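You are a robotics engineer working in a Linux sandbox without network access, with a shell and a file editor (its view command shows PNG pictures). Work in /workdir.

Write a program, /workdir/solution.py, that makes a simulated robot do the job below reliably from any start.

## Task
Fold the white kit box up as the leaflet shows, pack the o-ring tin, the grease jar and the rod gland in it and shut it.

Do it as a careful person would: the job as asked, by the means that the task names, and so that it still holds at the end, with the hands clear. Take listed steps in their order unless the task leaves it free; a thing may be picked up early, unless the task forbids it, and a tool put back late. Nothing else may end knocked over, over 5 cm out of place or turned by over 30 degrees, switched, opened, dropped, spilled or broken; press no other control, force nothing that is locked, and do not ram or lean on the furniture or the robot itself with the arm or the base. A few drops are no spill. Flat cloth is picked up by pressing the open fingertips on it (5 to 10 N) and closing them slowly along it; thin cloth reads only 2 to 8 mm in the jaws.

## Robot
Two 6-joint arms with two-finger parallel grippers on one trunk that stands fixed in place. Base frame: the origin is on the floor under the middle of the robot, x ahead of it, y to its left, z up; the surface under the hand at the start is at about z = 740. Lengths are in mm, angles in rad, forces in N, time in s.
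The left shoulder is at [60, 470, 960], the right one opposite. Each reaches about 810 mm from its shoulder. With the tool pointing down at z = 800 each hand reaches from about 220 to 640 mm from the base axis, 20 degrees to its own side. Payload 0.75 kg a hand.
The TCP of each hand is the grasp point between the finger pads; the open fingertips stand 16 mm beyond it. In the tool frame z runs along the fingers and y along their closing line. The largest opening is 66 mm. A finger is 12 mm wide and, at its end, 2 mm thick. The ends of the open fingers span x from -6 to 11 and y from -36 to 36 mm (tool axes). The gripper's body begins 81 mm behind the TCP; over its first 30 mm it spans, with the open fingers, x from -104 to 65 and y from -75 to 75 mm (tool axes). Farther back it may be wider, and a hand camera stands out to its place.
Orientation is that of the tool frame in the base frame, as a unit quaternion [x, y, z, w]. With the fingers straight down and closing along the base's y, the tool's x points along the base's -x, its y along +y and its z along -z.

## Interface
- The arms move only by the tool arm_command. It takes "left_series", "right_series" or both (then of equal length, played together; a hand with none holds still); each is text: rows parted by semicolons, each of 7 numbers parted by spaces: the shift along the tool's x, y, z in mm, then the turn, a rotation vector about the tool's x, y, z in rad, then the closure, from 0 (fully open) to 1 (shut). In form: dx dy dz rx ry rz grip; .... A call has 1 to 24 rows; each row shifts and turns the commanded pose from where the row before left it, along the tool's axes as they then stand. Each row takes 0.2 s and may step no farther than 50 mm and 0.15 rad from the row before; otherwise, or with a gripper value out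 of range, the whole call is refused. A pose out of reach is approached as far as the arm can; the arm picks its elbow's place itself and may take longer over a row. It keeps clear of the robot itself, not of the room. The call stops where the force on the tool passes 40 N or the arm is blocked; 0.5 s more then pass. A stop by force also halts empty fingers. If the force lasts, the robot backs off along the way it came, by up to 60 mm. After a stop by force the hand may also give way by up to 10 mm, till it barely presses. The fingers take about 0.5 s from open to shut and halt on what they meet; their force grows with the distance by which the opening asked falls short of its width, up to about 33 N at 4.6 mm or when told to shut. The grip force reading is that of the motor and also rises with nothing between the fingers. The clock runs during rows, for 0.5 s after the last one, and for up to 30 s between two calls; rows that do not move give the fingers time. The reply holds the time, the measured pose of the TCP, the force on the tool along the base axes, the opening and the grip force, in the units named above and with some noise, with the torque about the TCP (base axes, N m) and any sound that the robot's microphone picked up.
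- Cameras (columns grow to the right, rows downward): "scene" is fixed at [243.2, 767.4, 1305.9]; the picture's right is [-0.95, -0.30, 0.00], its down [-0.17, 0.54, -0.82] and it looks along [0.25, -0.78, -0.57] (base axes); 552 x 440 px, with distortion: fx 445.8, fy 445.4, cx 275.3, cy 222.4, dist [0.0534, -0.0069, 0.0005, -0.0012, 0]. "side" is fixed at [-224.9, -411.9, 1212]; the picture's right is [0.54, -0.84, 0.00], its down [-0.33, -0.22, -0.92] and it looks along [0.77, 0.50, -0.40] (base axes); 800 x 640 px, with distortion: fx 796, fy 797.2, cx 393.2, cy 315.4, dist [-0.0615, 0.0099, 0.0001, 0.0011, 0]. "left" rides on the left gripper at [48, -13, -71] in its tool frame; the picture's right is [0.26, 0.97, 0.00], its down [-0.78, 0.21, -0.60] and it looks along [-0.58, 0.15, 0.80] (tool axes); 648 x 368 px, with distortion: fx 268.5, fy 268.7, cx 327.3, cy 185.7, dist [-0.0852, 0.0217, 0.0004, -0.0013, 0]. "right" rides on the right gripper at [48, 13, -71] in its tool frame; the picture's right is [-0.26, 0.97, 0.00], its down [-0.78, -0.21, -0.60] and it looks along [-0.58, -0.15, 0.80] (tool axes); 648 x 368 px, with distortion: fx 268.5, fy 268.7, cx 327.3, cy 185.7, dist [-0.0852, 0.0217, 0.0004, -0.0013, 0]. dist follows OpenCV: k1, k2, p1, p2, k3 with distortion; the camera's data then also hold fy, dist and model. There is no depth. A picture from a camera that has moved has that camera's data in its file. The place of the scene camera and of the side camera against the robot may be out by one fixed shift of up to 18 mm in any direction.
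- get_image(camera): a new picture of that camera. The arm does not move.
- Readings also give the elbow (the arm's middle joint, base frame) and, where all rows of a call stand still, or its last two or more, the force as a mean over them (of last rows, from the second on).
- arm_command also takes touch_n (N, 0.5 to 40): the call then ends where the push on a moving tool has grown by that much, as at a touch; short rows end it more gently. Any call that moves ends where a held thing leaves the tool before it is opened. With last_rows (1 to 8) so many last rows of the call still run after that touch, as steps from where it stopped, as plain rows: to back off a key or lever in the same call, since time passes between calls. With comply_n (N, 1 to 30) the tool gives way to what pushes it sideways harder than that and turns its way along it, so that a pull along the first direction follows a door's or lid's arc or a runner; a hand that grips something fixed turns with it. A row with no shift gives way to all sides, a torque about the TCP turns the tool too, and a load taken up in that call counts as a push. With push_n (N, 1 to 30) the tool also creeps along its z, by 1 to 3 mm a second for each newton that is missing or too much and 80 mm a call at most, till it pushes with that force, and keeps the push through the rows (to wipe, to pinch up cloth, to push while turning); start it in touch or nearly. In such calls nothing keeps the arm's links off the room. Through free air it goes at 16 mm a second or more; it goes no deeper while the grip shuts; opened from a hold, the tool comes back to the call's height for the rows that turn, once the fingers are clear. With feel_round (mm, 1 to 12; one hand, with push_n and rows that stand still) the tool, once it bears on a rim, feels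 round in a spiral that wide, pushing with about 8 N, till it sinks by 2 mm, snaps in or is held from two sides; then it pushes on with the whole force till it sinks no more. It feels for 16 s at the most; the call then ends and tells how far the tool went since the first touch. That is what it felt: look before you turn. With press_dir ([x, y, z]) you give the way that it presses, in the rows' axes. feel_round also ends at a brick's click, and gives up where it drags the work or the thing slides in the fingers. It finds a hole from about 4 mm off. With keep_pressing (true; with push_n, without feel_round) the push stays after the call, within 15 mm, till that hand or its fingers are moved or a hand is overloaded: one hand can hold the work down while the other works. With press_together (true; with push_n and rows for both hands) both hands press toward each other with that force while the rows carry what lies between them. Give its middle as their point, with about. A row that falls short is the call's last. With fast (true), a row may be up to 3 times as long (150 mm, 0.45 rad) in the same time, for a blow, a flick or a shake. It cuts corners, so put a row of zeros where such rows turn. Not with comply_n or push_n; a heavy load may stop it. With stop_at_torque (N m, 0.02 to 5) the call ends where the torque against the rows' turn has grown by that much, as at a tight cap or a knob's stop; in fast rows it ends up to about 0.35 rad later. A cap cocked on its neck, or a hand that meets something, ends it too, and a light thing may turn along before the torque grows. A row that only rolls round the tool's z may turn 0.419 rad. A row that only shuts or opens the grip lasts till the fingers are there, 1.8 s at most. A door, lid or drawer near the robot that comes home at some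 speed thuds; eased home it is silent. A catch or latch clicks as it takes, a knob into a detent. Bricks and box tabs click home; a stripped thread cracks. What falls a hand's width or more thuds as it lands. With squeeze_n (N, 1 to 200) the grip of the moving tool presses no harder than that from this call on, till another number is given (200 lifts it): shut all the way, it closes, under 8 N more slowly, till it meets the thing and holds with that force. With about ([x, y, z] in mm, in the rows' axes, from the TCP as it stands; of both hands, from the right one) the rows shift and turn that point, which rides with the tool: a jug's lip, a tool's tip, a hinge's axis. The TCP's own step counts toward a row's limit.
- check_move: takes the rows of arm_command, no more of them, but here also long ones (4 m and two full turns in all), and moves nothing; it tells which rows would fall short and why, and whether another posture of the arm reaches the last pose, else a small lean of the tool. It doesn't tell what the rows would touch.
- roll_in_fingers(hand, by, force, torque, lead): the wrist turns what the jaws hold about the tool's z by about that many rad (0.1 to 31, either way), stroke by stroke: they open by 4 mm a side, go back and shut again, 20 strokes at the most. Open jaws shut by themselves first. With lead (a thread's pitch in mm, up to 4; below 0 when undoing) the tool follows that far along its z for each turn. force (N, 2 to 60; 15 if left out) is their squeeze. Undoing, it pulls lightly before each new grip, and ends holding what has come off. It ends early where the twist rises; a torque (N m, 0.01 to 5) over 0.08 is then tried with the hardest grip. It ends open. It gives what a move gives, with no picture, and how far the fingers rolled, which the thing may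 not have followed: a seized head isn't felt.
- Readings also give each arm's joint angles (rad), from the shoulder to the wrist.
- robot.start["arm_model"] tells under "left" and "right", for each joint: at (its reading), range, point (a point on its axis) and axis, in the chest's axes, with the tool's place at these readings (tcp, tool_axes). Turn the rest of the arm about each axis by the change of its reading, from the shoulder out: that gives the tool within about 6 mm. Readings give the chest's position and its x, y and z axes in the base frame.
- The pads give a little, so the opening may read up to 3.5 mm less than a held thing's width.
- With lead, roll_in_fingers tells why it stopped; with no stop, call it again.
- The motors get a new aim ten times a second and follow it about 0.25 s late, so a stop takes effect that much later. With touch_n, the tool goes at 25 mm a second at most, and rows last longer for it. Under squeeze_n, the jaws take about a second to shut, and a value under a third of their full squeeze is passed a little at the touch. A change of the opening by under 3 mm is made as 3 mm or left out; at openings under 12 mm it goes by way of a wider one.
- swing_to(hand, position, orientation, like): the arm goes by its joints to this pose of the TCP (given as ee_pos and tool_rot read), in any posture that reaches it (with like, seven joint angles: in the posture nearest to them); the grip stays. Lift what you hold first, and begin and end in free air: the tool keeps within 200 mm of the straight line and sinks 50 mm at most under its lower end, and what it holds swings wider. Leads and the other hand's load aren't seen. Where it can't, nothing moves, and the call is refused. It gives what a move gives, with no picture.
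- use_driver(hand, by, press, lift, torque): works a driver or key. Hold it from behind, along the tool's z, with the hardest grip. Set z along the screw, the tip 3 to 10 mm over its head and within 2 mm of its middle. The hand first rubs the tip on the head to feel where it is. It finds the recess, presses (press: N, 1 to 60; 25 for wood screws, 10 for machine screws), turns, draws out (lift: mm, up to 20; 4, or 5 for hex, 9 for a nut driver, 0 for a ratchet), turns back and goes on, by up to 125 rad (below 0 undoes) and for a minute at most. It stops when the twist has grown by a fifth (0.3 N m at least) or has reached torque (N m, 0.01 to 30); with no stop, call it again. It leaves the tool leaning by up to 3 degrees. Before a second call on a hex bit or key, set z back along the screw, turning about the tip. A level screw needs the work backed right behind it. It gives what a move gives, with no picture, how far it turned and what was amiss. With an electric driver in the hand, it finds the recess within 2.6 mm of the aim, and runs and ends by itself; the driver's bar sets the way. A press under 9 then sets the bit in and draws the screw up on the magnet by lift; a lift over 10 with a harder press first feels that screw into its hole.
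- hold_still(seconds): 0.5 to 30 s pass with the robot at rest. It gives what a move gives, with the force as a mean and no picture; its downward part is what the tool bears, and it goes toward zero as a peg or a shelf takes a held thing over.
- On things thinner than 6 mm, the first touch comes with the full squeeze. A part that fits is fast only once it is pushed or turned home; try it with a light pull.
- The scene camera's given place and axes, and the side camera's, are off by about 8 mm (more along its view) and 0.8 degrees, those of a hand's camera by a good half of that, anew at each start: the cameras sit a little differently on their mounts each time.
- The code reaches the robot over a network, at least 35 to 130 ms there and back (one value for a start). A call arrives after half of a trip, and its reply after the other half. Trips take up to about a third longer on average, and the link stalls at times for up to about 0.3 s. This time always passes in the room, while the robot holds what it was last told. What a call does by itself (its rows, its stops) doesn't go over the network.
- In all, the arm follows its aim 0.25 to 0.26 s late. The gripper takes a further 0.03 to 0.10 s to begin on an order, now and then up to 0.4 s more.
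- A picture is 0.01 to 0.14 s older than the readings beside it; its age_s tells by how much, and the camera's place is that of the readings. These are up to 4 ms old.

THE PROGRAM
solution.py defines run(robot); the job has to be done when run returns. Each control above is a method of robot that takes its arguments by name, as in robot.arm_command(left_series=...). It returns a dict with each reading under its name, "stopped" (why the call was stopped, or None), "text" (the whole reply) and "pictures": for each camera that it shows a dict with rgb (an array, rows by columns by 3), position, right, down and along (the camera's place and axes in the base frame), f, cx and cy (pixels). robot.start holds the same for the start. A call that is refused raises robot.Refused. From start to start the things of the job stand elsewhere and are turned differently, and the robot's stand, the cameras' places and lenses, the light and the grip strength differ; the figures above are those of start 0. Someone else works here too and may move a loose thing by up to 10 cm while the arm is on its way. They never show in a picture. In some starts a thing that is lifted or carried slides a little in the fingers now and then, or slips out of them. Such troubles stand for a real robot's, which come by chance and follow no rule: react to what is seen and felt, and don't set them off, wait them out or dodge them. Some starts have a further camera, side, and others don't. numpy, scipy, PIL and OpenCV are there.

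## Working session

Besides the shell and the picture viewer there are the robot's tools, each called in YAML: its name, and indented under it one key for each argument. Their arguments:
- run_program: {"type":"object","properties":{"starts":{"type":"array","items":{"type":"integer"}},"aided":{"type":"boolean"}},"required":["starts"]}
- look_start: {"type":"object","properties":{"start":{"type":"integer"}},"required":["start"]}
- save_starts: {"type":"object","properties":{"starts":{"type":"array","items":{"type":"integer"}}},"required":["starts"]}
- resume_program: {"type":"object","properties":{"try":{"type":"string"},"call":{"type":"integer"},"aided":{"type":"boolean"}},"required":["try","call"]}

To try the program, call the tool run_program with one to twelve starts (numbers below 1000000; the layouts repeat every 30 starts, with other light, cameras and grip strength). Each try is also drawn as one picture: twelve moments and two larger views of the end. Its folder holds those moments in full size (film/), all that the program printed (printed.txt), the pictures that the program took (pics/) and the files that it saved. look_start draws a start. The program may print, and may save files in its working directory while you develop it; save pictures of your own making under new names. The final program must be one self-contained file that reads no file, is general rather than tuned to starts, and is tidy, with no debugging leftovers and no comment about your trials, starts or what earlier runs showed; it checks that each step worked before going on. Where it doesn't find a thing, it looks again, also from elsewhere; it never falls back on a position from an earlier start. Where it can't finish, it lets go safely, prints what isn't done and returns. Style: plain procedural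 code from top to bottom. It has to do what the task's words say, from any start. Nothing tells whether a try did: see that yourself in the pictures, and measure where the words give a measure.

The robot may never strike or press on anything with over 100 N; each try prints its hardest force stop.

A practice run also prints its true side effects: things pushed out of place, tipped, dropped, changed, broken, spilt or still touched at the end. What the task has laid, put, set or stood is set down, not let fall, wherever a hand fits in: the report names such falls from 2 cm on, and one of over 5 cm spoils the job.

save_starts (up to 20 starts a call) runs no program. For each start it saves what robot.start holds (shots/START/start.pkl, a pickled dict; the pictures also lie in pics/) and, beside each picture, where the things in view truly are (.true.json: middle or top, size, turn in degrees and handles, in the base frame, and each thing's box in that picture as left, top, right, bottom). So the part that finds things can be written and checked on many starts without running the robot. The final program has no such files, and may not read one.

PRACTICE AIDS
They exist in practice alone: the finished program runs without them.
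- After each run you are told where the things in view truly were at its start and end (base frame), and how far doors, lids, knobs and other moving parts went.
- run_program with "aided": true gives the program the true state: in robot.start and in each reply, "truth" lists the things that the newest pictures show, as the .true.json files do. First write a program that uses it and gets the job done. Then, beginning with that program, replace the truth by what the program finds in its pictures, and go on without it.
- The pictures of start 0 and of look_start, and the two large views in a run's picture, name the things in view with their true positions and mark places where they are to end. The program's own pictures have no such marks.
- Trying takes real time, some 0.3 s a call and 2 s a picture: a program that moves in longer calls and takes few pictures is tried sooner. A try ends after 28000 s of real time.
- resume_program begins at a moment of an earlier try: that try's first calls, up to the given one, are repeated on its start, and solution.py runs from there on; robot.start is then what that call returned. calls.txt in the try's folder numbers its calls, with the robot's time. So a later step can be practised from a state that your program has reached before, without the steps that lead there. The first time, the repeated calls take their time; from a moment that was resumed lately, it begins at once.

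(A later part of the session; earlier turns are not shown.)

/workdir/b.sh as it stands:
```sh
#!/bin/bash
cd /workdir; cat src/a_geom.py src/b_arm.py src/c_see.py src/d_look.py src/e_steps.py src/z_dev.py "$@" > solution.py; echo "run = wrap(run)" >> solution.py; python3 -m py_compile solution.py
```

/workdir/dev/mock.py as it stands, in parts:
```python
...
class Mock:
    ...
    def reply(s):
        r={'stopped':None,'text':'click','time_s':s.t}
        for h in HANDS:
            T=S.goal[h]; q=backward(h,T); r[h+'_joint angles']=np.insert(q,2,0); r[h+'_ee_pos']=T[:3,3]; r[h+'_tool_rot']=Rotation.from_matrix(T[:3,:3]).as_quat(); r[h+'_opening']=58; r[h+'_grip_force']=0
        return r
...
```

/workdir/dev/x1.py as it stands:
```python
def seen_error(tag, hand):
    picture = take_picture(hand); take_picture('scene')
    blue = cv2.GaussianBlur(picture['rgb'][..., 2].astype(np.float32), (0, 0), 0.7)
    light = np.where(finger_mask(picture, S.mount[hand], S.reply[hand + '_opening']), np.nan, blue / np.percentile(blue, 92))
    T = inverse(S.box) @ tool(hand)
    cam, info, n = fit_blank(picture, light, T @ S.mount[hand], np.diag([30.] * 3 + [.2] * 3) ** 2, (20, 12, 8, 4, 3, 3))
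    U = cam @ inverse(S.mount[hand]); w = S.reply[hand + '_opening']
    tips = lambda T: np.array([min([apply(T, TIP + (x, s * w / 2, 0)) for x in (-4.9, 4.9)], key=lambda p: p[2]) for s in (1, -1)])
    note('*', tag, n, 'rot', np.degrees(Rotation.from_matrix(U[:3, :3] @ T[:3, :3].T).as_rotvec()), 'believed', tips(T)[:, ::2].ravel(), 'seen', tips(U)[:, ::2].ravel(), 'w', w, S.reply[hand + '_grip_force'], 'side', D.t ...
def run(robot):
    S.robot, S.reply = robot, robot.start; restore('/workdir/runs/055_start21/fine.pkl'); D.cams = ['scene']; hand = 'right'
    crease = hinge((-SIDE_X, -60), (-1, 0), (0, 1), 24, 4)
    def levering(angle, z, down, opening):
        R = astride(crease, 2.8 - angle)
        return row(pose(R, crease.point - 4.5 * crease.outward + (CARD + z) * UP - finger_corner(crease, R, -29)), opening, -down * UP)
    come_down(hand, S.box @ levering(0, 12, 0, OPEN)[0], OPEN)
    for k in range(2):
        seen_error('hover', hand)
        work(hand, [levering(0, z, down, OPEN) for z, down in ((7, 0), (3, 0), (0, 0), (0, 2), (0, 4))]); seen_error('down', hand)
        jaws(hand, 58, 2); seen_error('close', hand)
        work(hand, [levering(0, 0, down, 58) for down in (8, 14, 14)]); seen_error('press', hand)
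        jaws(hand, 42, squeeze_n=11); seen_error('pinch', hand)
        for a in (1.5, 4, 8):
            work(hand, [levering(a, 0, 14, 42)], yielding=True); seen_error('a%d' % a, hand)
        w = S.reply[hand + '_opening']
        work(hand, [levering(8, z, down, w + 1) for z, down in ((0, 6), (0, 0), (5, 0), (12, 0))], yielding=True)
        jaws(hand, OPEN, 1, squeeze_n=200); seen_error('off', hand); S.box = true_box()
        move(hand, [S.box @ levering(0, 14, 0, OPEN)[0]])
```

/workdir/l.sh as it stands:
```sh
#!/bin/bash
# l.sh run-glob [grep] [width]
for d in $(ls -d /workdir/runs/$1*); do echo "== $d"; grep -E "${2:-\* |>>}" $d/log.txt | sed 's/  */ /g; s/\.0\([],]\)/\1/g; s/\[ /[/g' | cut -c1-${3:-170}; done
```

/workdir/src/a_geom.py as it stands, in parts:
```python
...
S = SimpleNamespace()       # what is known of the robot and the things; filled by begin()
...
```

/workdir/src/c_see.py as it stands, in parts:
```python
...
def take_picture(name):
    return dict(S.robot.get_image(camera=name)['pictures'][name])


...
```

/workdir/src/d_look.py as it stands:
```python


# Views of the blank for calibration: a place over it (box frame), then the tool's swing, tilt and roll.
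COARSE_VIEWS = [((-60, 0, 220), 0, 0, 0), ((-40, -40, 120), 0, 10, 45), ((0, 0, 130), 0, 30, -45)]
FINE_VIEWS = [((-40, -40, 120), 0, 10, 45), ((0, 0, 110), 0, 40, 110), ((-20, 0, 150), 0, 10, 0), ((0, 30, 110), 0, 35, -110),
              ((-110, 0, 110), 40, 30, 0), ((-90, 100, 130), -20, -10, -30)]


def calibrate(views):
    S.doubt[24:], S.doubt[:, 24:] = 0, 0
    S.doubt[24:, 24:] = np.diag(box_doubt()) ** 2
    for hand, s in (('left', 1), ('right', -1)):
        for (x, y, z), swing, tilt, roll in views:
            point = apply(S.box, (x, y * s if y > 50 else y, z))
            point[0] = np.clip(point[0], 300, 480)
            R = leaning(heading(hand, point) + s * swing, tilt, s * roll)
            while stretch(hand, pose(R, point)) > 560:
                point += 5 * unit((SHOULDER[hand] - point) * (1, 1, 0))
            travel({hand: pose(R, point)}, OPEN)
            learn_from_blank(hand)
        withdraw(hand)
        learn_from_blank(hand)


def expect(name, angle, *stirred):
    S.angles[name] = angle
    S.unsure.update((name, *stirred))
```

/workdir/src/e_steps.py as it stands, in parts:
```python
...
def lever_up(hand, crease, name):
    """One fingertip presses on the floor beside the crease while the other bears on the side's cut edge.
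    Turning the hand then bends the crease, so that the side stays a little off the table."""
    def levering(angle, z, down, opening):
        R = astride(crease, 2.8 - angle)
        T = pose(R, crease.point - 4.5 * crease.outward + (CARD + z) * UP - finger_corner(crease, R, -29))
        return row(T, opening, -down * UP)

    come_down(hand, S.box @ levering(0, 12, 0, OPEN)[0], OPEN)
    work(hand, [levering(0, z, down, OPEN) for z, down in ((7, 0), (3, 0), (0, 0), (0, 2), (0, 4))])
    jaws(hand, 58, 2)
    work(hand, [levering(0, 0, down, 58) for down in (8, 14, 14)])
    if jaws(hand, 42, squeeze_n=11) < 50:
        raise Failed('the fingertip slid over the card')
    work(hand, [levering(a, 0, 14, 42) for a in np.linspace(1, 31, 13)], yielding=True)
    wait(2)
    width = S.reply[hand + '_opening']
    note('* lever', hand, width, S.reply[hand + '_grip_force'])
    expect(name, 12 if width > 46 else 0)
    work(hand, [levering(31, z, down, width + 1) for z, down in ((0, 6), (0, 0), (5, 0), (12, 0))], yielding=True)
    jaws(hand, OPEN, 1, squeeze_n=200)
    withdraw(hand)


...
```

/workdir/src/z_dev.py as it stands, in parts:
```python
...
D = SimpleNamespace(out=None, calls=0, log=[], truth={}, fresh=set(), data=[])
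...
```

resume_program:
  try: "055_start21"
  call: 143
  aided: true

```text
start 21: the program ran to its end; ended at 247 s after 59 calls; force stops 0; side effects: none; picture: runs/056_start21/film.png
truly, at the start (base frame, mm): white kit box middle [454.0, 95.0, 741.0], turned -18.0 degrees; o-ring tin middle [531.0, -234.0, 751.0], turned -166.0 degrees; white kit box inside top [455.0, 96.0, 743.0], turned -18.0 degrees; grease jar middle [319.0, -153.0, 752.0], turned -102.0 degrees; rod gland middle [395.0, -343.0, 751.0], turned 75.0 degrees; white kit box inner wall middle [400.0, -69.0, 741.0], turned to -0.0 degrees (shut 90.0, open 0.0); white kit box wall top middle [409.0, -41.0, 741.0], turned to -0.0 degrees (shut 90.0, open 0.0); white kit box left front ear middle [302.0, 26.0, 741.0], turned to -0.0 degrees (shut 90.0, open 0.0); white kit box front wall middle [419.0, -13.0, 741.0], turned to -0.0 degrees (shut 90.0, open 0.0); white kit box left side middle [338.0, 133.0, 741.0], turned to 0.0 degrees (shut 90.0, open 0.0); white kit box right front ear middle [536.0, -51.0, 741.0], turned to -0.0 degrees (shut 90.0, open 0.0); white kit box left back ear middle [373.0, 240.0, 741.0], turned to 0.0 degrees (shut 90.0, open 0.0); white kit box back wall middle [490.0, 202.0, 741.0], turned to -0.0 degrees (shut 90.0, open 0.0); white kit box right side middle [571.0, 56.0, 741.0], turned to 0.0 degrees (shut 90.0, open 0.0); white kit box left lid wing middle [418.0, 343.0, 741.0], turned to 0.0 degrees (shut 90.0, open 0.0)
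truly, at the end (base frame, mm): white kit box middle [442.0, 47.0, 741.0], turned -2.0 degrees; o-ring tin middle [527.0, -264.0, 751.0], turned -172.0 degrees; white kit box inside top [442.0, 49.0, 743.0], turned -2.0 degrees; grease jar middle [334.0, -263.0, 752.0], turned -85.0 degrees; rod gland middle [395.0, -343.0, 751.0], turned 75.0 degrees; white kit box left front ear middle [315.0, -61.0, 742.0], turned to 0.0 degrees (shut 90.0, open 0.0); white kit box left side middle [319.0, 52.0, 742.0], turned to 0.2 degrees (shut 90.0, open 0.0); white kit box front wall middle [438.0, -66.0, 742.0], turned to 0.1 degrees (shut 90.0, open 0.0); white kit box wall top middle [437.0, -96.0, 742.0], turned to -0.1 degrees (shut 90.0, open 0.0); white kit box inner wall middle [436.0, -125.0, 742.0], turned to 0.1 degrees (shut 90.0, open 0.0); white kit box left back ear middle [323.0, 164.0, 742.0], turned to 0.2 degrees (shut 90.0, open 0.0); white kit box back wall middle [446.0, 161.0, 742.0], turned to 0.0 degrees (shut 90.0, open 0.0); white kit box right front ear middle [561.0, -69.0, 742.0], turned to 0.1 degrees (shut 90.0, open 0.0); white kit box right side middle [565.0, 43.0, 742.0], turned to 0.1 degrees (shut 90.0, open 0.0); white kit box left lid wing middle [337.0, 276.0, 742.0], turned to 0.3 degrees (shut 90.0, open 0.0); white kit box right back ear middle [569.0, 156.0, 742.0], turned to 0.0 degrees (shut 90.0, open 0.0)
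truly, parts that move: white kit box inner wall turns from 90 (shut) to 0 (open) degrees: -0 at the start, -0 to 0.2 on the way, 0.1 at the end; white kit box wall top turns from 90 (shut) to 0 (open) degrees: -0 at the start, -0.2 to -0 on the way, -0.1 at the end; white kit box left front ear turns from 90 (shut) to 0 (open) degrees: -0 at the start, -0 to -0 on the way, 0 at the end; white kit box front wall turns from 90 (shut) to 0 (open) degrees: -0 at the start, -0 to 0.2 on the way, 0.1 at the end; white kit box left side turns from 90 (shut) to 0 (open) degrees: 0 at the start, 0 to 8 on the way, 0.2 at the end; white kit box right front ear turns from 90 (shut) to 0 (open) degrees: -0 at the start, -0 to 0.1 on the way, 0.1 at the end; white kit box left back ear turns from 90 (shut) to 0 (open) degrees: 0 at the start, 0 to 0.2 on the way, 0.2 at the end; white kit box back wall turns from 90 (shut) to 0 (open) degrees: -0 at the start, -0 to -0 on the way, 0 at the end
```

```bash
cd /workdir; ./l.sh 056 '\* |>>|crash' 160
```

```text
== /workdir/runs/056_start21
#148 * hover 222 rot [0. -0.2 -0.3] believed [-153.9 14.5 -88.2 17.7] seen [-153.6 14.3 -87.8 17.7] w 66.0 0.0 side 0.1
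#151 * down 196 rot [-0. -0.2 -0.3] believed [-154.7 0.7 -89. 3.7] seen [-154.6 0.5 -88.8 3.8] w 66.0 0.0 side 0.1
#154 * close 196 rot [0. -0.3 -0.1] believed [-152.1 1. -93.7 3.5] seen [-150.5 0.5 -92.1 3.2] w 58.6 2.0 side 0.1
#157 * press 175 rot [0.1 -0.2 -0. ] believed [-151.9 0.9 -93.6 3.4] seen [-150.4 0.5 -92.1 3.2] w 58.5 1.3 side 0.1
#160 * pinch 189 rot [-0.1 -0.3 0.2] believed [-151.5 0.7 -98.2 3. ] seen [-149.2 0.4 -95.9 3. ] w 53.5 9.5 side 0.1
#163 * a1 192 rot [0.1 -0.3 0.1] believed [-151.4 2.2 -98.4 3.1] seen [-148.8 1.3 -95.8 2.5] w 53.2 9.8 side 1.5
#166 * a4 193 rot [0.1 -0.4 0.1] believed [-151.3 4.6 -98.3 3.2] seen [-148.4 2.6 -95.4 1.6] w 53.2 9.7 side 4.1
#169 * a8 86 rot [0.5 7.1 0.2] believed [-150.9 8.1 -98.2 3.2] seen [-146. 6.2 -94.3 -5.1] w 53.1 9.0 side 8.0
#173 * off 224 rot [0. -0.3 -0.3] believed [-152.2 21.3 -86.7 15.4] seen [-154. 20.9 -88.4 15.4] w 66.0 0.1 side 0.3
#176 * hover 227 rot [-0. -0.3 -0.2] believed [-153.3 14.2 -87.5 17.1] seen [-152.1 13.8 -86.4 17.1] w 66.0 0.0 side 0.3
#179 * down 158 rot [-0. -0.2 -0.2] believed [-153.6 0.9 -87.9 4.1] seen [-152.8 0.4 -87.1 3.9] w 66.0 0.0 side 0.3
#182 * close 199 rot [-0. -0.3 -0.1] believed [-152.1 0.9 -93.8 3.5] seen [-150.9 0.4 -92.6 3.3] w 58.5 1.6 side 0.3
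#185 * press 197 rot [0. -0.2 -0.1] believed [-151.8 0.8 -94. 3.4] seen [-150.7 0.4 -92.9 3.3] w 58.0 0.8 side 0.3
#188 * pinch 192 rot [0.1 -0.4 0.2] believed [-151.5 0.6 -101.2 2.8] seen [-149.1 0.5 -98.8 3. ] w 50.5 9.0 side 0.3
#191 * a1 191 rot [0. -0.4 0.1] believed [-151.6 1.7 -101.4 3. ] seen [-148.9 1.1 -98.7 2.7] w 50.4 8.9 side 1.2
#194 * a4 191 rot [0. -0.6 -0. ] believed [-151.5 4.1 -101.2 3.1] seen [-148.6 2.4 -98.3 1.9] w 50.4 8.9 side 3.8
#197 * a8 92 rot [0.5 7. 0. ] believed [-151.1 7.7 -101. 3.3] seen [-146.1 6.5 -97. -4. ] w 50.4 9.2 side 7.7
#201 * off 225 rot [-0.1 -0.3 -0.7] believed [-152.5 20.5 -87.5 14.4] seen [-154.3 19.8 -89.1 14.1] w 65.5 0.0 side 0.2
#202 * end sim 247 real 37 Sun Dec 27 09:29:56 2026
```

```bash
cd /workdir; python3 - <<'EOF'
s=open('dev/x1.py').read()
s=s.replace("for k in range(2):","for k in range(1):").replace("for a in (1.5, 4, 8):","for a in (3, 6, 9, 11, 13, 15, 17, 19, 22, 25, 28, 31):")
s=s.replace("    picture = take_picture(hand); take_picture('scene')\n","    picture = take_picture(hand); take_picture('scene'); cv2.imwrite('s%03d_%s.png' % (D.calls, tag), picture['rgb'][..., ::-1])\n")
s=s.replace("'seen', tips(U)[:, ::2].ravel(), ","'box', D.truth['white kit box']['centre'], D.truth['white kit box']['tilt'], S.reply[hand + '_wrist_force'],").replace("n, 'rot', np.degrees(Rotation.from_matrix(U[:3, :3] @ T[:3, :3].T).as_rotvec()), ","")
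s=s.replace("levering(8, z","levering(31, z")
open('dev/x1.py','w').write(s)
EOF
./b.sh src/y_truth.py dev/x1.py
```

```text
(no output)
```

resume_program:
  try: "055_start21"
  call: 143
  aided: true

```text
start 21: the program ran to its end; ended at 241 s after 58 calls; force stops 0; side effects: none; picture: runs/057_start21/film.png
truly, at the start (base frame, mm): white kit box middle [454.0, 95.0, 741.0], turned -18.0 degrees; o-ring tin middle [531.0, -234.0, 751.0], turned -166.0 degrees; white kit box inside top [455.0, 96.0, 743.0], turned -18.0 degrees; grease jar middle [319.0, -153.0, 752.0], turned -102.0 degrees; rod gland middle [395.0, -343.0, 751.0], turned 75.0 degrees; white kit box inner wall middle [400.0, -69.0, 741.0], turned to -0.0 degrees (shut 90.0, open 0.0); white kit box wall top middle [409.0, -41.0, 741.0], turned to -0.0 degrees (shut 90.0, open 0.0); white kit box left front ear middle [302.0, 26.0, 741.0], turned to -0.0 degrees (shut 90.0, open 0.0); white kit box front wall middle [419.0, -13.0, 741.0], turned to -0.0 degrees (shut 90.0, open 0.0); white kit box left side middle [338.0, 133.0, 741.0], turned to 0.0 degrees (shut 90.0, open 0.0); white kit box right front ear middle [536.0, -51.0, 741.0], turned to -0.0 degrees (shut 90.0, open 0.0); white kit box left back ear middle [373.0, 240.0, 741.0], turned to 0.0 degrees (shut 90.0, open 0.0); white kit box back wall middle [490.0, 202.0, 741.0], turned to -0.0 degrees (shut 90.0, open 0.0); white kit box right side middle [571.0, 56.0, 741.0], turned to 0.0 degrees (shut 90.0, open 0.0); white kit box left lid wing middle [418.0, 343.0, 741.0], turned to 0.0 degrees (shut 90.0, open 0.0)
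truly, at the end (base frame, mm): white kit box middle [434.0, 44.0, 741.0], turned -3.0 degrees; o-ring tin middle [527.0, -264.0, 751.0], turned -172.0 degrees; white kit box inside top [434.0, 46.0, 743.0], turned -3.0 degrees; grease jar middle [334.0, -263.0, 752.0], turned -85.0 degrees; rod gland middle [395.0, -343.0, 751.0], turned 75.0 degrees; white kit box left front ear middle [306.0, -62.0, 742.0], turned to 0.0 degrees (shut 90.0, open 0.0); white kit box left side middle [311.0, 50.0, 742.0], turned to 1.0 degrees (shut 90.0, open 0.0); white kit box front wall middle [429.0, -69.0, 742.0], turned to 0.3 degrees (shut 90.0, open 0.0); white kit box wall top middle [427.0, -99.0, 742.0], turned to -0.1 degrees (shut 90.0, open 0.0); white kit box inner wall middle [426.0, -128.0, 742.0], turned to 0.1 degrees (shut 90.0, open 0.0); white kit box left back ear middle [317.0, 163.0, 742.0], turned to 0.2 degrees (shut 90.0, open 0.0); white kit box back wall middle [440.0, 157.0, 742.0], turned to 0.0 degrees (shut 90.0, open 0.0); white kit box right front ear middle [552.0, -74.0, 742.0], turned to 0.1 degrees (shut 90.0, open 0.0); white kit box right side middle [557.0, 38.0, 742.0], turned to 0.1 degrees (shut 90.0, open 0.0); white kit box left lid wing middle [333.0, 274.0, 742.0], turned to 0.3 degrees (shut 90.0, open 0.0); white kit box right back ear middle [563.0, 151.0, 742.0], turned to 0.0 degrees (shut 90.0, open 0.0)
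truly, parts that move: white kit box inner wall turns from 90 (shut) to 0 (open) degrees: -0 at the start, -0 to 0.1 on the way, 0.1 at the end; white kit box wall top turns from 90 (shut) to 0 (open) degrees: -0 at the start, -0.1 to -0 on the way, -0.1 at the end; white kit box left front ear turns from 90 (shut) to 0 (open) degrees: -0 at the start, -0 to -0 on the way, 0 at the end; white kit box front wall turns from 90 (shut) to 0 (open) degrees: -0 at the start, -0 to 0.3 on the way, 0.3 at the end; white kit box left side turns from 90 (shut) to 0 (open) degrees: 0 at the start, 0 to 16.3 on the way, 1 at the end; white kit box right front ear turns from 90 (shut) to 0 (open) degrees: -0 at the start, -0 to 0.1 on the way, 0.1 at the end; white kit box left back ear turns from 90 (shut) to 0 (open) degrees: 0 at the start, 0 to 0.2 on the way, 0.2 at the end; white kit box back wall turns from 90 (shut) to 0 (open) degrees: -0 at the start, -0 to -0 on the way, 0 at the end
```

```bash
cd /workdir; ./l.sh 057 '\* |>>|crash' 160
```

```text
== /workdir/runs/057_start21
#148 * hover believed [-154.1 14.7 -88.4 17.9] box [437, 45, 742] 0 [3.1, 3.4, 4.7] w 66.0 0.1 side 0.1
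#151 * down believed [-154.7 1. -89. 4. ] box [437, 45, 742] 0 [-7.4, -12.2, 12.5] w 66.0 0.0 side 0.1
#154 * close believed [-152. 0.7 -93.9 3.2] box [436, 45, 741] 0 [-5.4, -9.3, 14.6] w 58.3 1.5 side 0.1
#157 * press believed [-151.8 0.6 -93.7 3.1] box [436, 45, 741] 0 [0.6, -3.1, 27.1] w 58.3 1.2 side 0.1
#160 * pinch believed [-151.5 0.8 -97.8 3. ] box [435, 45, 742] 0 [-3.5, -7.7, 26.9] w 53.9 9.6 side 0.1
#163 * a3 believed [-151.2 3.4 -97.8 3.1] box [435, 45, 742] 0 [-10.9, -13.7, 26.1] w 53.5 9.7 side 2.9
#166 * a6 believed [-151.2 6.4 -98. 3.2] box [435, 45, 742] 0 [-12.7, -15.3, 23.9] w 53.5 9.7 side 6.2
#169 * a9 believed [-150.9 8.9 -97.8 3.2] box [435, 45, 741] 0 [-11.2, -12.5, 23.3] w 53.5 9.1 side 8.9
#172 * a11 believed [-150.4 11.1 -97.7 3.3] box [435, 45, 741] 0 [-14, -15.2, 24.3] w 53.4 9.1 side 11.3
#175 * a13 believed [-149.9 13.1 -97.7 3.5] box [435, 45, 741] 0 [-12.3, -10.7, 22.9] w 53.2 10.2 side 13.2
#178 * a15 believed [-149.5 14.6 -98. 3.5] box [436, 45, 741] 0 [-13, -13.7, 22.4] w 52.9 8.8 side 14.9
#181 * a17 believed [-149. 16.5 -98.4 3.8] box [436, 45, 741] 0 [-11, -11, 23.2] w 52.4 8.8 side 16.3
#184 * a19 believed [-139.9 15.5 -100.5 4.1] box [434, 44, 742] 0 [-8.5, -8.2, 18.4] w 41.1 0.0 side 1.0
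#187 * a22 believed [-139.4 17. -100.5 4. ] box [434, 44, 742] 0 [-8.1, -8.4, 17.9] w 41.2 0.1 side 1.0
#190 * a25 believed [-138.6 19.1 -100.5 4.1] box [434, 44, 742] 0 [-8.3, -8.1, 18] w 41.1 0.0 side 1.0
#193 * a28 believed [-137.7 21.6 -100.4 4.5] box [434, 44, 742] 0 [-8.7, -6.8, 17.4] w 41.1 0.1 side 1.0
#196 * a31 believed [-136.4 23.5 -100.3 4.7] box [434, 44, 742] 0 [-9.8, -8, 17.8] w 40.8 0.0 side 1.0
#200 * off believed [-147.6 42.7 -89.9 11.7] box [434, 44, 741] 0 [13.8, 15.2, -8.8] w 65.7 0.1 side 1.0
#201 * end sim 241 real 34 Sun Dec 27 09:31:11 2026
```

```bash
cd /workdir; ls; wc -l src/*.py; cat src/a_geom.py src/b_arm.py
```

```text
__pycache__
b.sh
dev
geo.py
l.sh
l2.sh
l3.sh
lg.sh
lib0.py
pics
rect.py
runs
shots
solution.py
src
start0
tab.py
v
  170 src/a_geom.py
  202 src/b_arm.py
  200 src/c_see.py
   27 src/d_look.py
  725 src/e_steps.py
   25 src/y_truth.py
   70 src/z_dev.py
 1419 total
"""Fold the white kit box, pack the o-ring tin, the grease jar and the rod gland in it, and shut it.

Lengths are in mm, angles in degrees (joints in rad), forces in N; a pose is a 4x4 matrix.
The box frame lies on the table under the middle of the box's floor, with y toward the lid.
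"""
from types import SimpleNamespace

import cv2
import numpy as np
from scipy.ndimage import map_coordinates
from scipy.spatial.transform import Rotation

S = SimpleNamespace()       # what is known of the robot and the things; filled by begin()


class Failed(Exception):
    """A move was cut short or a step did not work; the step can be tried again."""


class GiveUp(Exception):
    """A step cannot be finished."""


# ---------------------------------------------------------------- geometry

TABLE = 740.0
UP = np.array([0.0, 0.0, 1.0])
DOWN = np.diag([-1.0, 1.0, -1.0])       # the tool pointing down, closing along y


def turn(axis, angle):
    return Rotation.from_rotvec(np.asarray(axis, float) * np.radians(angle)).as_matrix()


def rx(angle):
    return turn((1, 0, 0), angle)


def ry(angle):
    return turn((0, 1, 0), angle)


def rz(angle):
    return turn((0, 0, 1), angle)


def unit(v):
    return np.asarray(v, float) / np.linalg.norm(v)


def polar(angle):
    return np.array([np.cos(np.radians(angle)), np.sin(np.radians(angle))])


def pose(R, p):
    T = np.eye(4)
    T[:3, :3], T[:3, 3] = R, p
    return T


def shift(x=0.0, y=0.0, z=0.0):
    return pose(np.eye(3), (x, y, z))


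def about(point, R):
    return pose(R, np.asarray(point, float) - R @ point)


def inverse(T):
    return pose(T[:3, :3].T, -T[:3, :3].T @ T[:3, 3])


def apply(T, points):
    return np.asarray(points, float) @ T[:3, :3].T + T[:3, 3]


def nudge(x):
    """The small pose change given by a rotation vector (rad) and a shift."""
    return pose(Rotation.from_rotvec(x[:3]).as_matrix(), x[3:6])


def between(A, B):
    """The nudge that takes pose A to pose B."""
    D = inverse(A) @ B
    return np.r_[Rotation.from_matrix(D[:3, :3]).as_rotvec(), D[:3, 3]]


def on_table(x, y, yaw):
    return pose(rz(yaw), (x, y, TABLE))


def pointing(z, y):
    """Tool axes with the fingers along z, closing along y as nearly as can be."""
    z = unit(z)
    y = unit(y - z * np.dot(y, z))
    return np.column_stack([np.cross(y, z), y, z])


def leaning(heading, tilt=0.0, roll=0.0):
    """Tool axes with the fingers tilted from straight down toward a heading."""
    return rz(heading) @ ry(-tilt) @ rz(roll) @ DOWN


def line(A, B, step, turn_step=0.11):
    """Poses from A (left out) to B, at most a step apart."""
    spin, way = between(A, B)[:3], B[:3, 3] - A[:3, 3]
    n = int(max(1, np.ceil(np.linalg.norm(way) / step), np.ceil(np.linalg.norm(spin) / turn_step)))
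    return [pose(A[:3, :3] @ Rotation.from_rotvec(spin * u).as_matrix(), A[:3, 3] + way * u)
            for u in np.arange(1, n + 1) / n]


# ---------------------------------------------------------------- the box and what goes in it

CARD = 2.7                  # thickness
WALL = 53.0                 # height of the walls
SIDE_X, END_Y = 96.5, 86.6  # the floor's creases
WALL_Y = -83.2              # middle of the rolled front wall

# name: diameter, height, place in the box
ITEMS = {'o-ring tin': (53, 23, (-50, -8)), 'grease jar': (41, 24, (3, 14)), 'rod gland': (45, 22, (52, -8))}


def side(s):
    return 'right side' if s > 0 else 'left side'


def ear(s, e):
    return ('right' if s > 0 else 'left') + (' back ear' if e > 0 else ' front ear')


def wing(s):
    return 'right lid wing' if s > 0 else 'left lid wing'


def make_panels():
    """name: parent panel, a point on its crease, the way outward from it, its outline; all as laid flat."""
    def both(half):
        return np.r_[half, np.array(half)[::-1] * (-1, 1)]

    panels = {
        'floor': (None, (0, 0), (1, 0), both([(SIDE_X, -END_Y), (SIDE_X, END_Y)])),
        'front wall': ('floor', (0, -END_Y), (0, -1), both([(97.8, -139.5), (97.8, -END_Y)])),
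        'wall top': ('front wall', (0, -139.5), (0, -1), both([(94.1, -146.4), (94.1, -139.5)])),
        'inner wall': ('wall top', (0, -146.4), (0, -1), both(
            [(35, -198.4), (38, -201.4), (68, -201.4), (71, -198.4), (91.4, -198.4), (94.1, -146.4)])),
        'back wall': ('floor', (0, END_Y), (0, 1), both([(SIDE_X, END_Y), (SIDE_X, 139.4)])),
        'lid': ('back wall', (0, 139.4), (0, 1), both([(91.5, 139.4), (91.5, 301)])),
        'lid flap': ('lid', (0, 301), (0, 1), both([(85.6, 301), (74.7, 344.8)]))}
    for s in (1, -1):
        outline = np.array([(SIDE_X, -83.3), (149.5, -83.3), (149.5, 83.3), (SIDE_X, 83.3)])
        panels[side(s)] = ('floor', (SIDE_X * s, 0), (s, 0), outline * (s, 1))
        outline = np.array([(99.3, 83.3), (147.5, 83.3), (147.5, 123), (138, 143), (99.3, 143)])
        for e in (1, -1):
            panels[ear(s, e)] = (side(s), (123 * s, 83.3 * e), (0, e), outline * (s, e))
        outline = np.array([(91.5, 143), (104.7, 150.2), (115.6, 159.9), (123.6, 171), (130.9, 184.5),
                            (136, 195.7), (135.3, 276.7), (91.5, 293.9)])
        panels[wing(s)] = ('lid', (91.5 * s, 220), (s, 0), outline * (s, 1))
    return panels


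PANELS = make_panels()


def panel_pose(name, angles):
    """What takes a panel from where it lies flat to where the creases' angles put it, in the box frame."""
    parent, point, outward, _ = PANELS[name]
    if parent is None:
        return np.eye(4)
    R = turn((outward[1], -outward[0], 0), angles.get(name, 0.0))
    return panel_pose(parent, angles) @ about((*point, CARD / 2), R)


# ---------------------------------------------------------------- the arms

HANDS = ('left', 'right')
SHOULDER = {'left': np.array([60.0, 470.0, 960.0]), 'right': np.array([60.0, -470.0, 960.0])}
UPPER_ARM, FOREARM, HAND, ELBOW_OFFSET = 305.9, 300.0, 199.8, 0.1958
OPEN = 66.0
TIP = np.array([2.8, 0.0, 16.07])       # between the fingertips, in the tool frame
TIP_WIDTH = 9.8

# The joints are soft: how far each trails its aim through friction and gravity, and its stiffness (N mm/rad).
FRICTION = np.radians([0.13, 0.45, 0.5, 0.15, 0.22, 0.1])
LOAD_FRICTION = np.radians([0, 0.38, 0, 0, 0, 0])
SAG = np.radians([0, 0.57, 0.22, 0, 0.4, 0])
STIFFNESS = np.array([150, 200, 170, 60, 85, 40]) * 1e3


def other(hand):
    return 'left' if hand == 'right' else 'right'


def forward(hand, q):
    s = 1 if hand == 'right' else -1
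    a = np.degrees(q + (0, ELBOW_OFFSET, -ELBOW_OFFSET, 0, 0, 0))
    upper = rz(s * a[0]) @ ry(a[1])
    fore = upper @ ry(a[2])
    R = fore @ rz(s * a[3]) @ ry(a[4]) @ rz(s * a[5])
    return pose(R, SHOULDER[hand] + UPPER_ARM * upper[:, 2] + FOREARM * fore[:, 2] + HAND * R[:, 2])


def stretch(hand, T):
    """How far the wrist is from the shoulder at a pose of the tool."""
    return np.linalg.norm(T[:3, 3] - HAND * T[:3, 2] - SHOULDER[hand])


def backward(hand, T):
    s = 1 if hand == 'right' else -1
    w = T[:3, 3] - HAND * T[:3, 2] - SHOULDER[hand]
    d = min(np.linalg.norm(w), UPPER_ARM + FOREARM - 0.1)
    swing = np.arctan2(w[1], w[0])
    lift = np.arctan2(np.hypot(w[0], w[1]), w[2])
    lift -= np.arccos((UPPER_ARM ** 2 + d * d - FOREARM ** 2) / (2 * UPPER_ARM * d))
    bend = np.pi - np.arccos((UPPER_ARM ** 2 + FOREARM ** 2 - d * d) / (2 * UPPER_ARM * FOREARM))
    M = (rz(np.degrees(swing)) @ ry(np.degrees(lift + bend))).T @ T[:3, :3]
    return np.array([s * swing, lift - ELBOW_OFFSET, bend + ELBOW_OFFSET, s * np.arctan2(M[1, 2], M[0, 2]),
                     np.arccos(np.clip(M[2, 2], -1, 1)), s * np.arctan2(M[2, 1], -M[2, 0])])


def heading(hand, point):
    return np.degrees(np.arctan2(point[1] - SHOULDER[hand][1], point[0] - SHOULDER[hand][0]))


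def joints(hand):
    return np.array(S.reply[hand + '_joint angles'])[[0, 1, 3, 4, 5, 6]]


def read_pose(hand):
    return pose(Rotation.from_quat(S.reply[hand + '_tool_rot']).as_matrix(), S.reply[hand + '_ee_pos'])


def arm_errors(hand, errors=None):
    """The calibration of an arm: where it truly stands, and the offsets of its joints."""
    e = (S.errors if errors is None else errors)[12 * HANDS.index(hand):]
    return shift(*SHOULDER[hand]) @ nudge(e[6:12]) @ shift(*-SHOULDER[hand]), e[:6]


def tool_at(hand, q, errors=None):
    stand, offsets = arm_errors(hand, errors)
    return stand @ forward(hand, q + offsets)


def tool(hand, errors=None):
    """Where the tool truly is. The read pose has finer steps than the joints' readings, so it is used too."""
    q = joints(hand)
    return tool_at(hand, q, errors) @ inverse(forward(hand, q)) @ read_pose(hand)


def joints_for(hand, T):
    stand, offsets = arm_errors(hand)
    return backward(hand, inverse(stand) @ T) - offsets


def lead(hand, q, force=None):
    """How far the joints' aim must run ahead for them to rest at q while the fingertips push with a force."""
    slope = q[1] + q[2]
    wrist = np.sin(slope) * np.cos(q[4]) + np.cos(slope) * np.sin(q[4]) * np.cos(q[3])
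    elbow = np.sin(slope) + 0.25 * wrist
    load = np.array([0, 1.4 * np.sin(q[1] + ELBOW_OFFSET) + elbow, elbow, 0, wrist, 0])
    ahead = (FRICTION + LOAD_FRICTION * abs(load)) * S.drift[hand] - SAG * load
    if force is not None and force.any():
        tip = apply(forward(hand, q), TIP)
        ahead += [(apply(forward(hand, q + d), TIP) - tip) @ force / 1e-5 for d in np.eye(6) * 1e-5] / STIFFNESS
    return ahead


def felt_command(hand):
    """The commanded pose that would explain where the free arm rests."""
    q = joints(hand)
    return forward(hand, q + lead(hand, q)) @ inverse(forward(hand, q)) @ read_pose(hand)


def start_afresh(hand):
    """After a stop the arm holds still where it is, and earlier commands no longer count."""
    S.drift[hand] = np.zeros(6)
    S.command[hand], S.goal[hand], S.trust[hand] = felt_command(hand), tool(hand), 0


def send(series, **options):
    """One arm_command. series: hand -> rows of (shift, turn, opening)."""
    text = {hand + '_series': '; '.join(' '.join('%.5f' % v for v in (*r[:6], 1 - r[6] / OPEN)) for r in rows)
            for hand, rows in series.items()}
    S.reply = S.robot.arm_command(**text, **options)
    S.clicks += S.reply['text'].count('click')
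    if S.reply['stopped'] or 'out of reach' in S.reply['text']:
        for hand, rows in series.items():
            start_afresh(hand)
            S.opening[hand] = rows[0][6]
        raise Failed(S.reply['stopped'] or 'a pose is out of reach')


def row(T, opening, force=(0, 0, 0)):
    """A point of a path: the tool's pose, the jaws' opening and the force to push with."""
    return T, opening, np.array(force, float)


def steps_to(hand, start, path):
    """The commanded poses that bring the soft arm along a path of true poses."""
    before, commands = joints_for(hand, start), []
    for T, _, force in path:
        q = joints_for(hand, T)
        if stretch(hand, T) > 603 or abs(q[5]) > 3.05:
            raise Failed('a pose is out of reach')
        S.drift[hand] = np.clip(S.drift[hand] + (q - before) / np.radians(0.1), -1, 1)
        commands.append(forward(hand, q + lead(hand, q, force)))
        before = q
    return commands


def play(paths, yielding=False):
    """Move along paths (hand -> rows, base frame). With yielding, what the jaws hold may give way."""
    count = max(len(path) for path in paths.values())
    paths = {hand: path + path[-1:] * (count - len(path)) for hand, path in paths.items()}
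    commands = {hand: steps_to(hand, S.goal[hand], path) for hand, path in paths.items()}
    series = {hand: [] for hand in paths}
    for i in range(count):
        parts = max(len(line(S.command[hand], commands[hand][i], 49, 0.148)) for hand in paths)
        for hand, path in paths.items():
            step = between(S.command[hand], commands[hand][i]) / parts
            series[hand] += [(*Rotation.from_rotvec(-j * step[:3]).apply(step[3:]), *step[:3], path[i][1])
                             for j in range(parts)]
            S.command[hand], S.goal[hand], S.opening[hand] = commands[hand][i], path[i][0], path[i][1]
    try:
        for i in range(0, len(series[hand]), 24):
            send({hand: rows[i:i + 24] for hand, rows in series.items()})
    except Failed as reason:
        if not (yielding and 'held thing' in str(reason)):
            raise


def jaws(hand, opening, rows=3, **options):
    """Work the jaws with the arm at rest; gives the opening that they reach."""
    send({hand: [(0, 0, 0, 0, 0, 0, opening)] * rows}, **options)
    S.opening[hand] = opening
    return S.reply[hand + '_opening']


def wait(seconds):
    S.reply = S.robot.hold_still(seconds=seconds)


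def move(hand, poses, step=15, settle=0):
    """Go in straight lines through poses."""
    path, last = [], S.goal[hand]
    for T in poses:
        path += [row(P, S.opening[hand]) for P in line(last, T, step)]
        last = T
    play({hand: path + path[-1:] * settle})


def travel(goals, opening=None):
    """Go through free air by the joints (goals: hand -> pose), and learn from where the arms come to rest."""
    paths = {}
    for hand, T in goals.items():
        a, b = joints_for(hand, S.goal[hand]), joints_for(hand, T)
        n = int(max(1, np.ceil(max(abs(b - a) / (0.07, 0.07, 0.09, 0.11, 0.11, 0.12)))))
        width = S.opening[hand] if opening is None else opening
        paths[hand] = [row(tool_at(hand, a + (b - a) * min(1, i / n)), width) for i in range(1, n + 2)]
    play(paths)
    for hand in goals:
        if abs(S.drift[hand][1:3]).min() > 0.99:
            off = between(S.command[hand], felt_command(hand))
            S.trust[hand] = min(S.trust[hand] + 1, 4) if np.linalg.norm(off[3:]) < 10 else 1
            S.command[hand] = S.command[hand] @ nudge(off / S.trust[hand])


def raised(T, height):
    return shift(z=height) @ T


def backed(T, distance):
    return T @ shift(z=-distance)
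```

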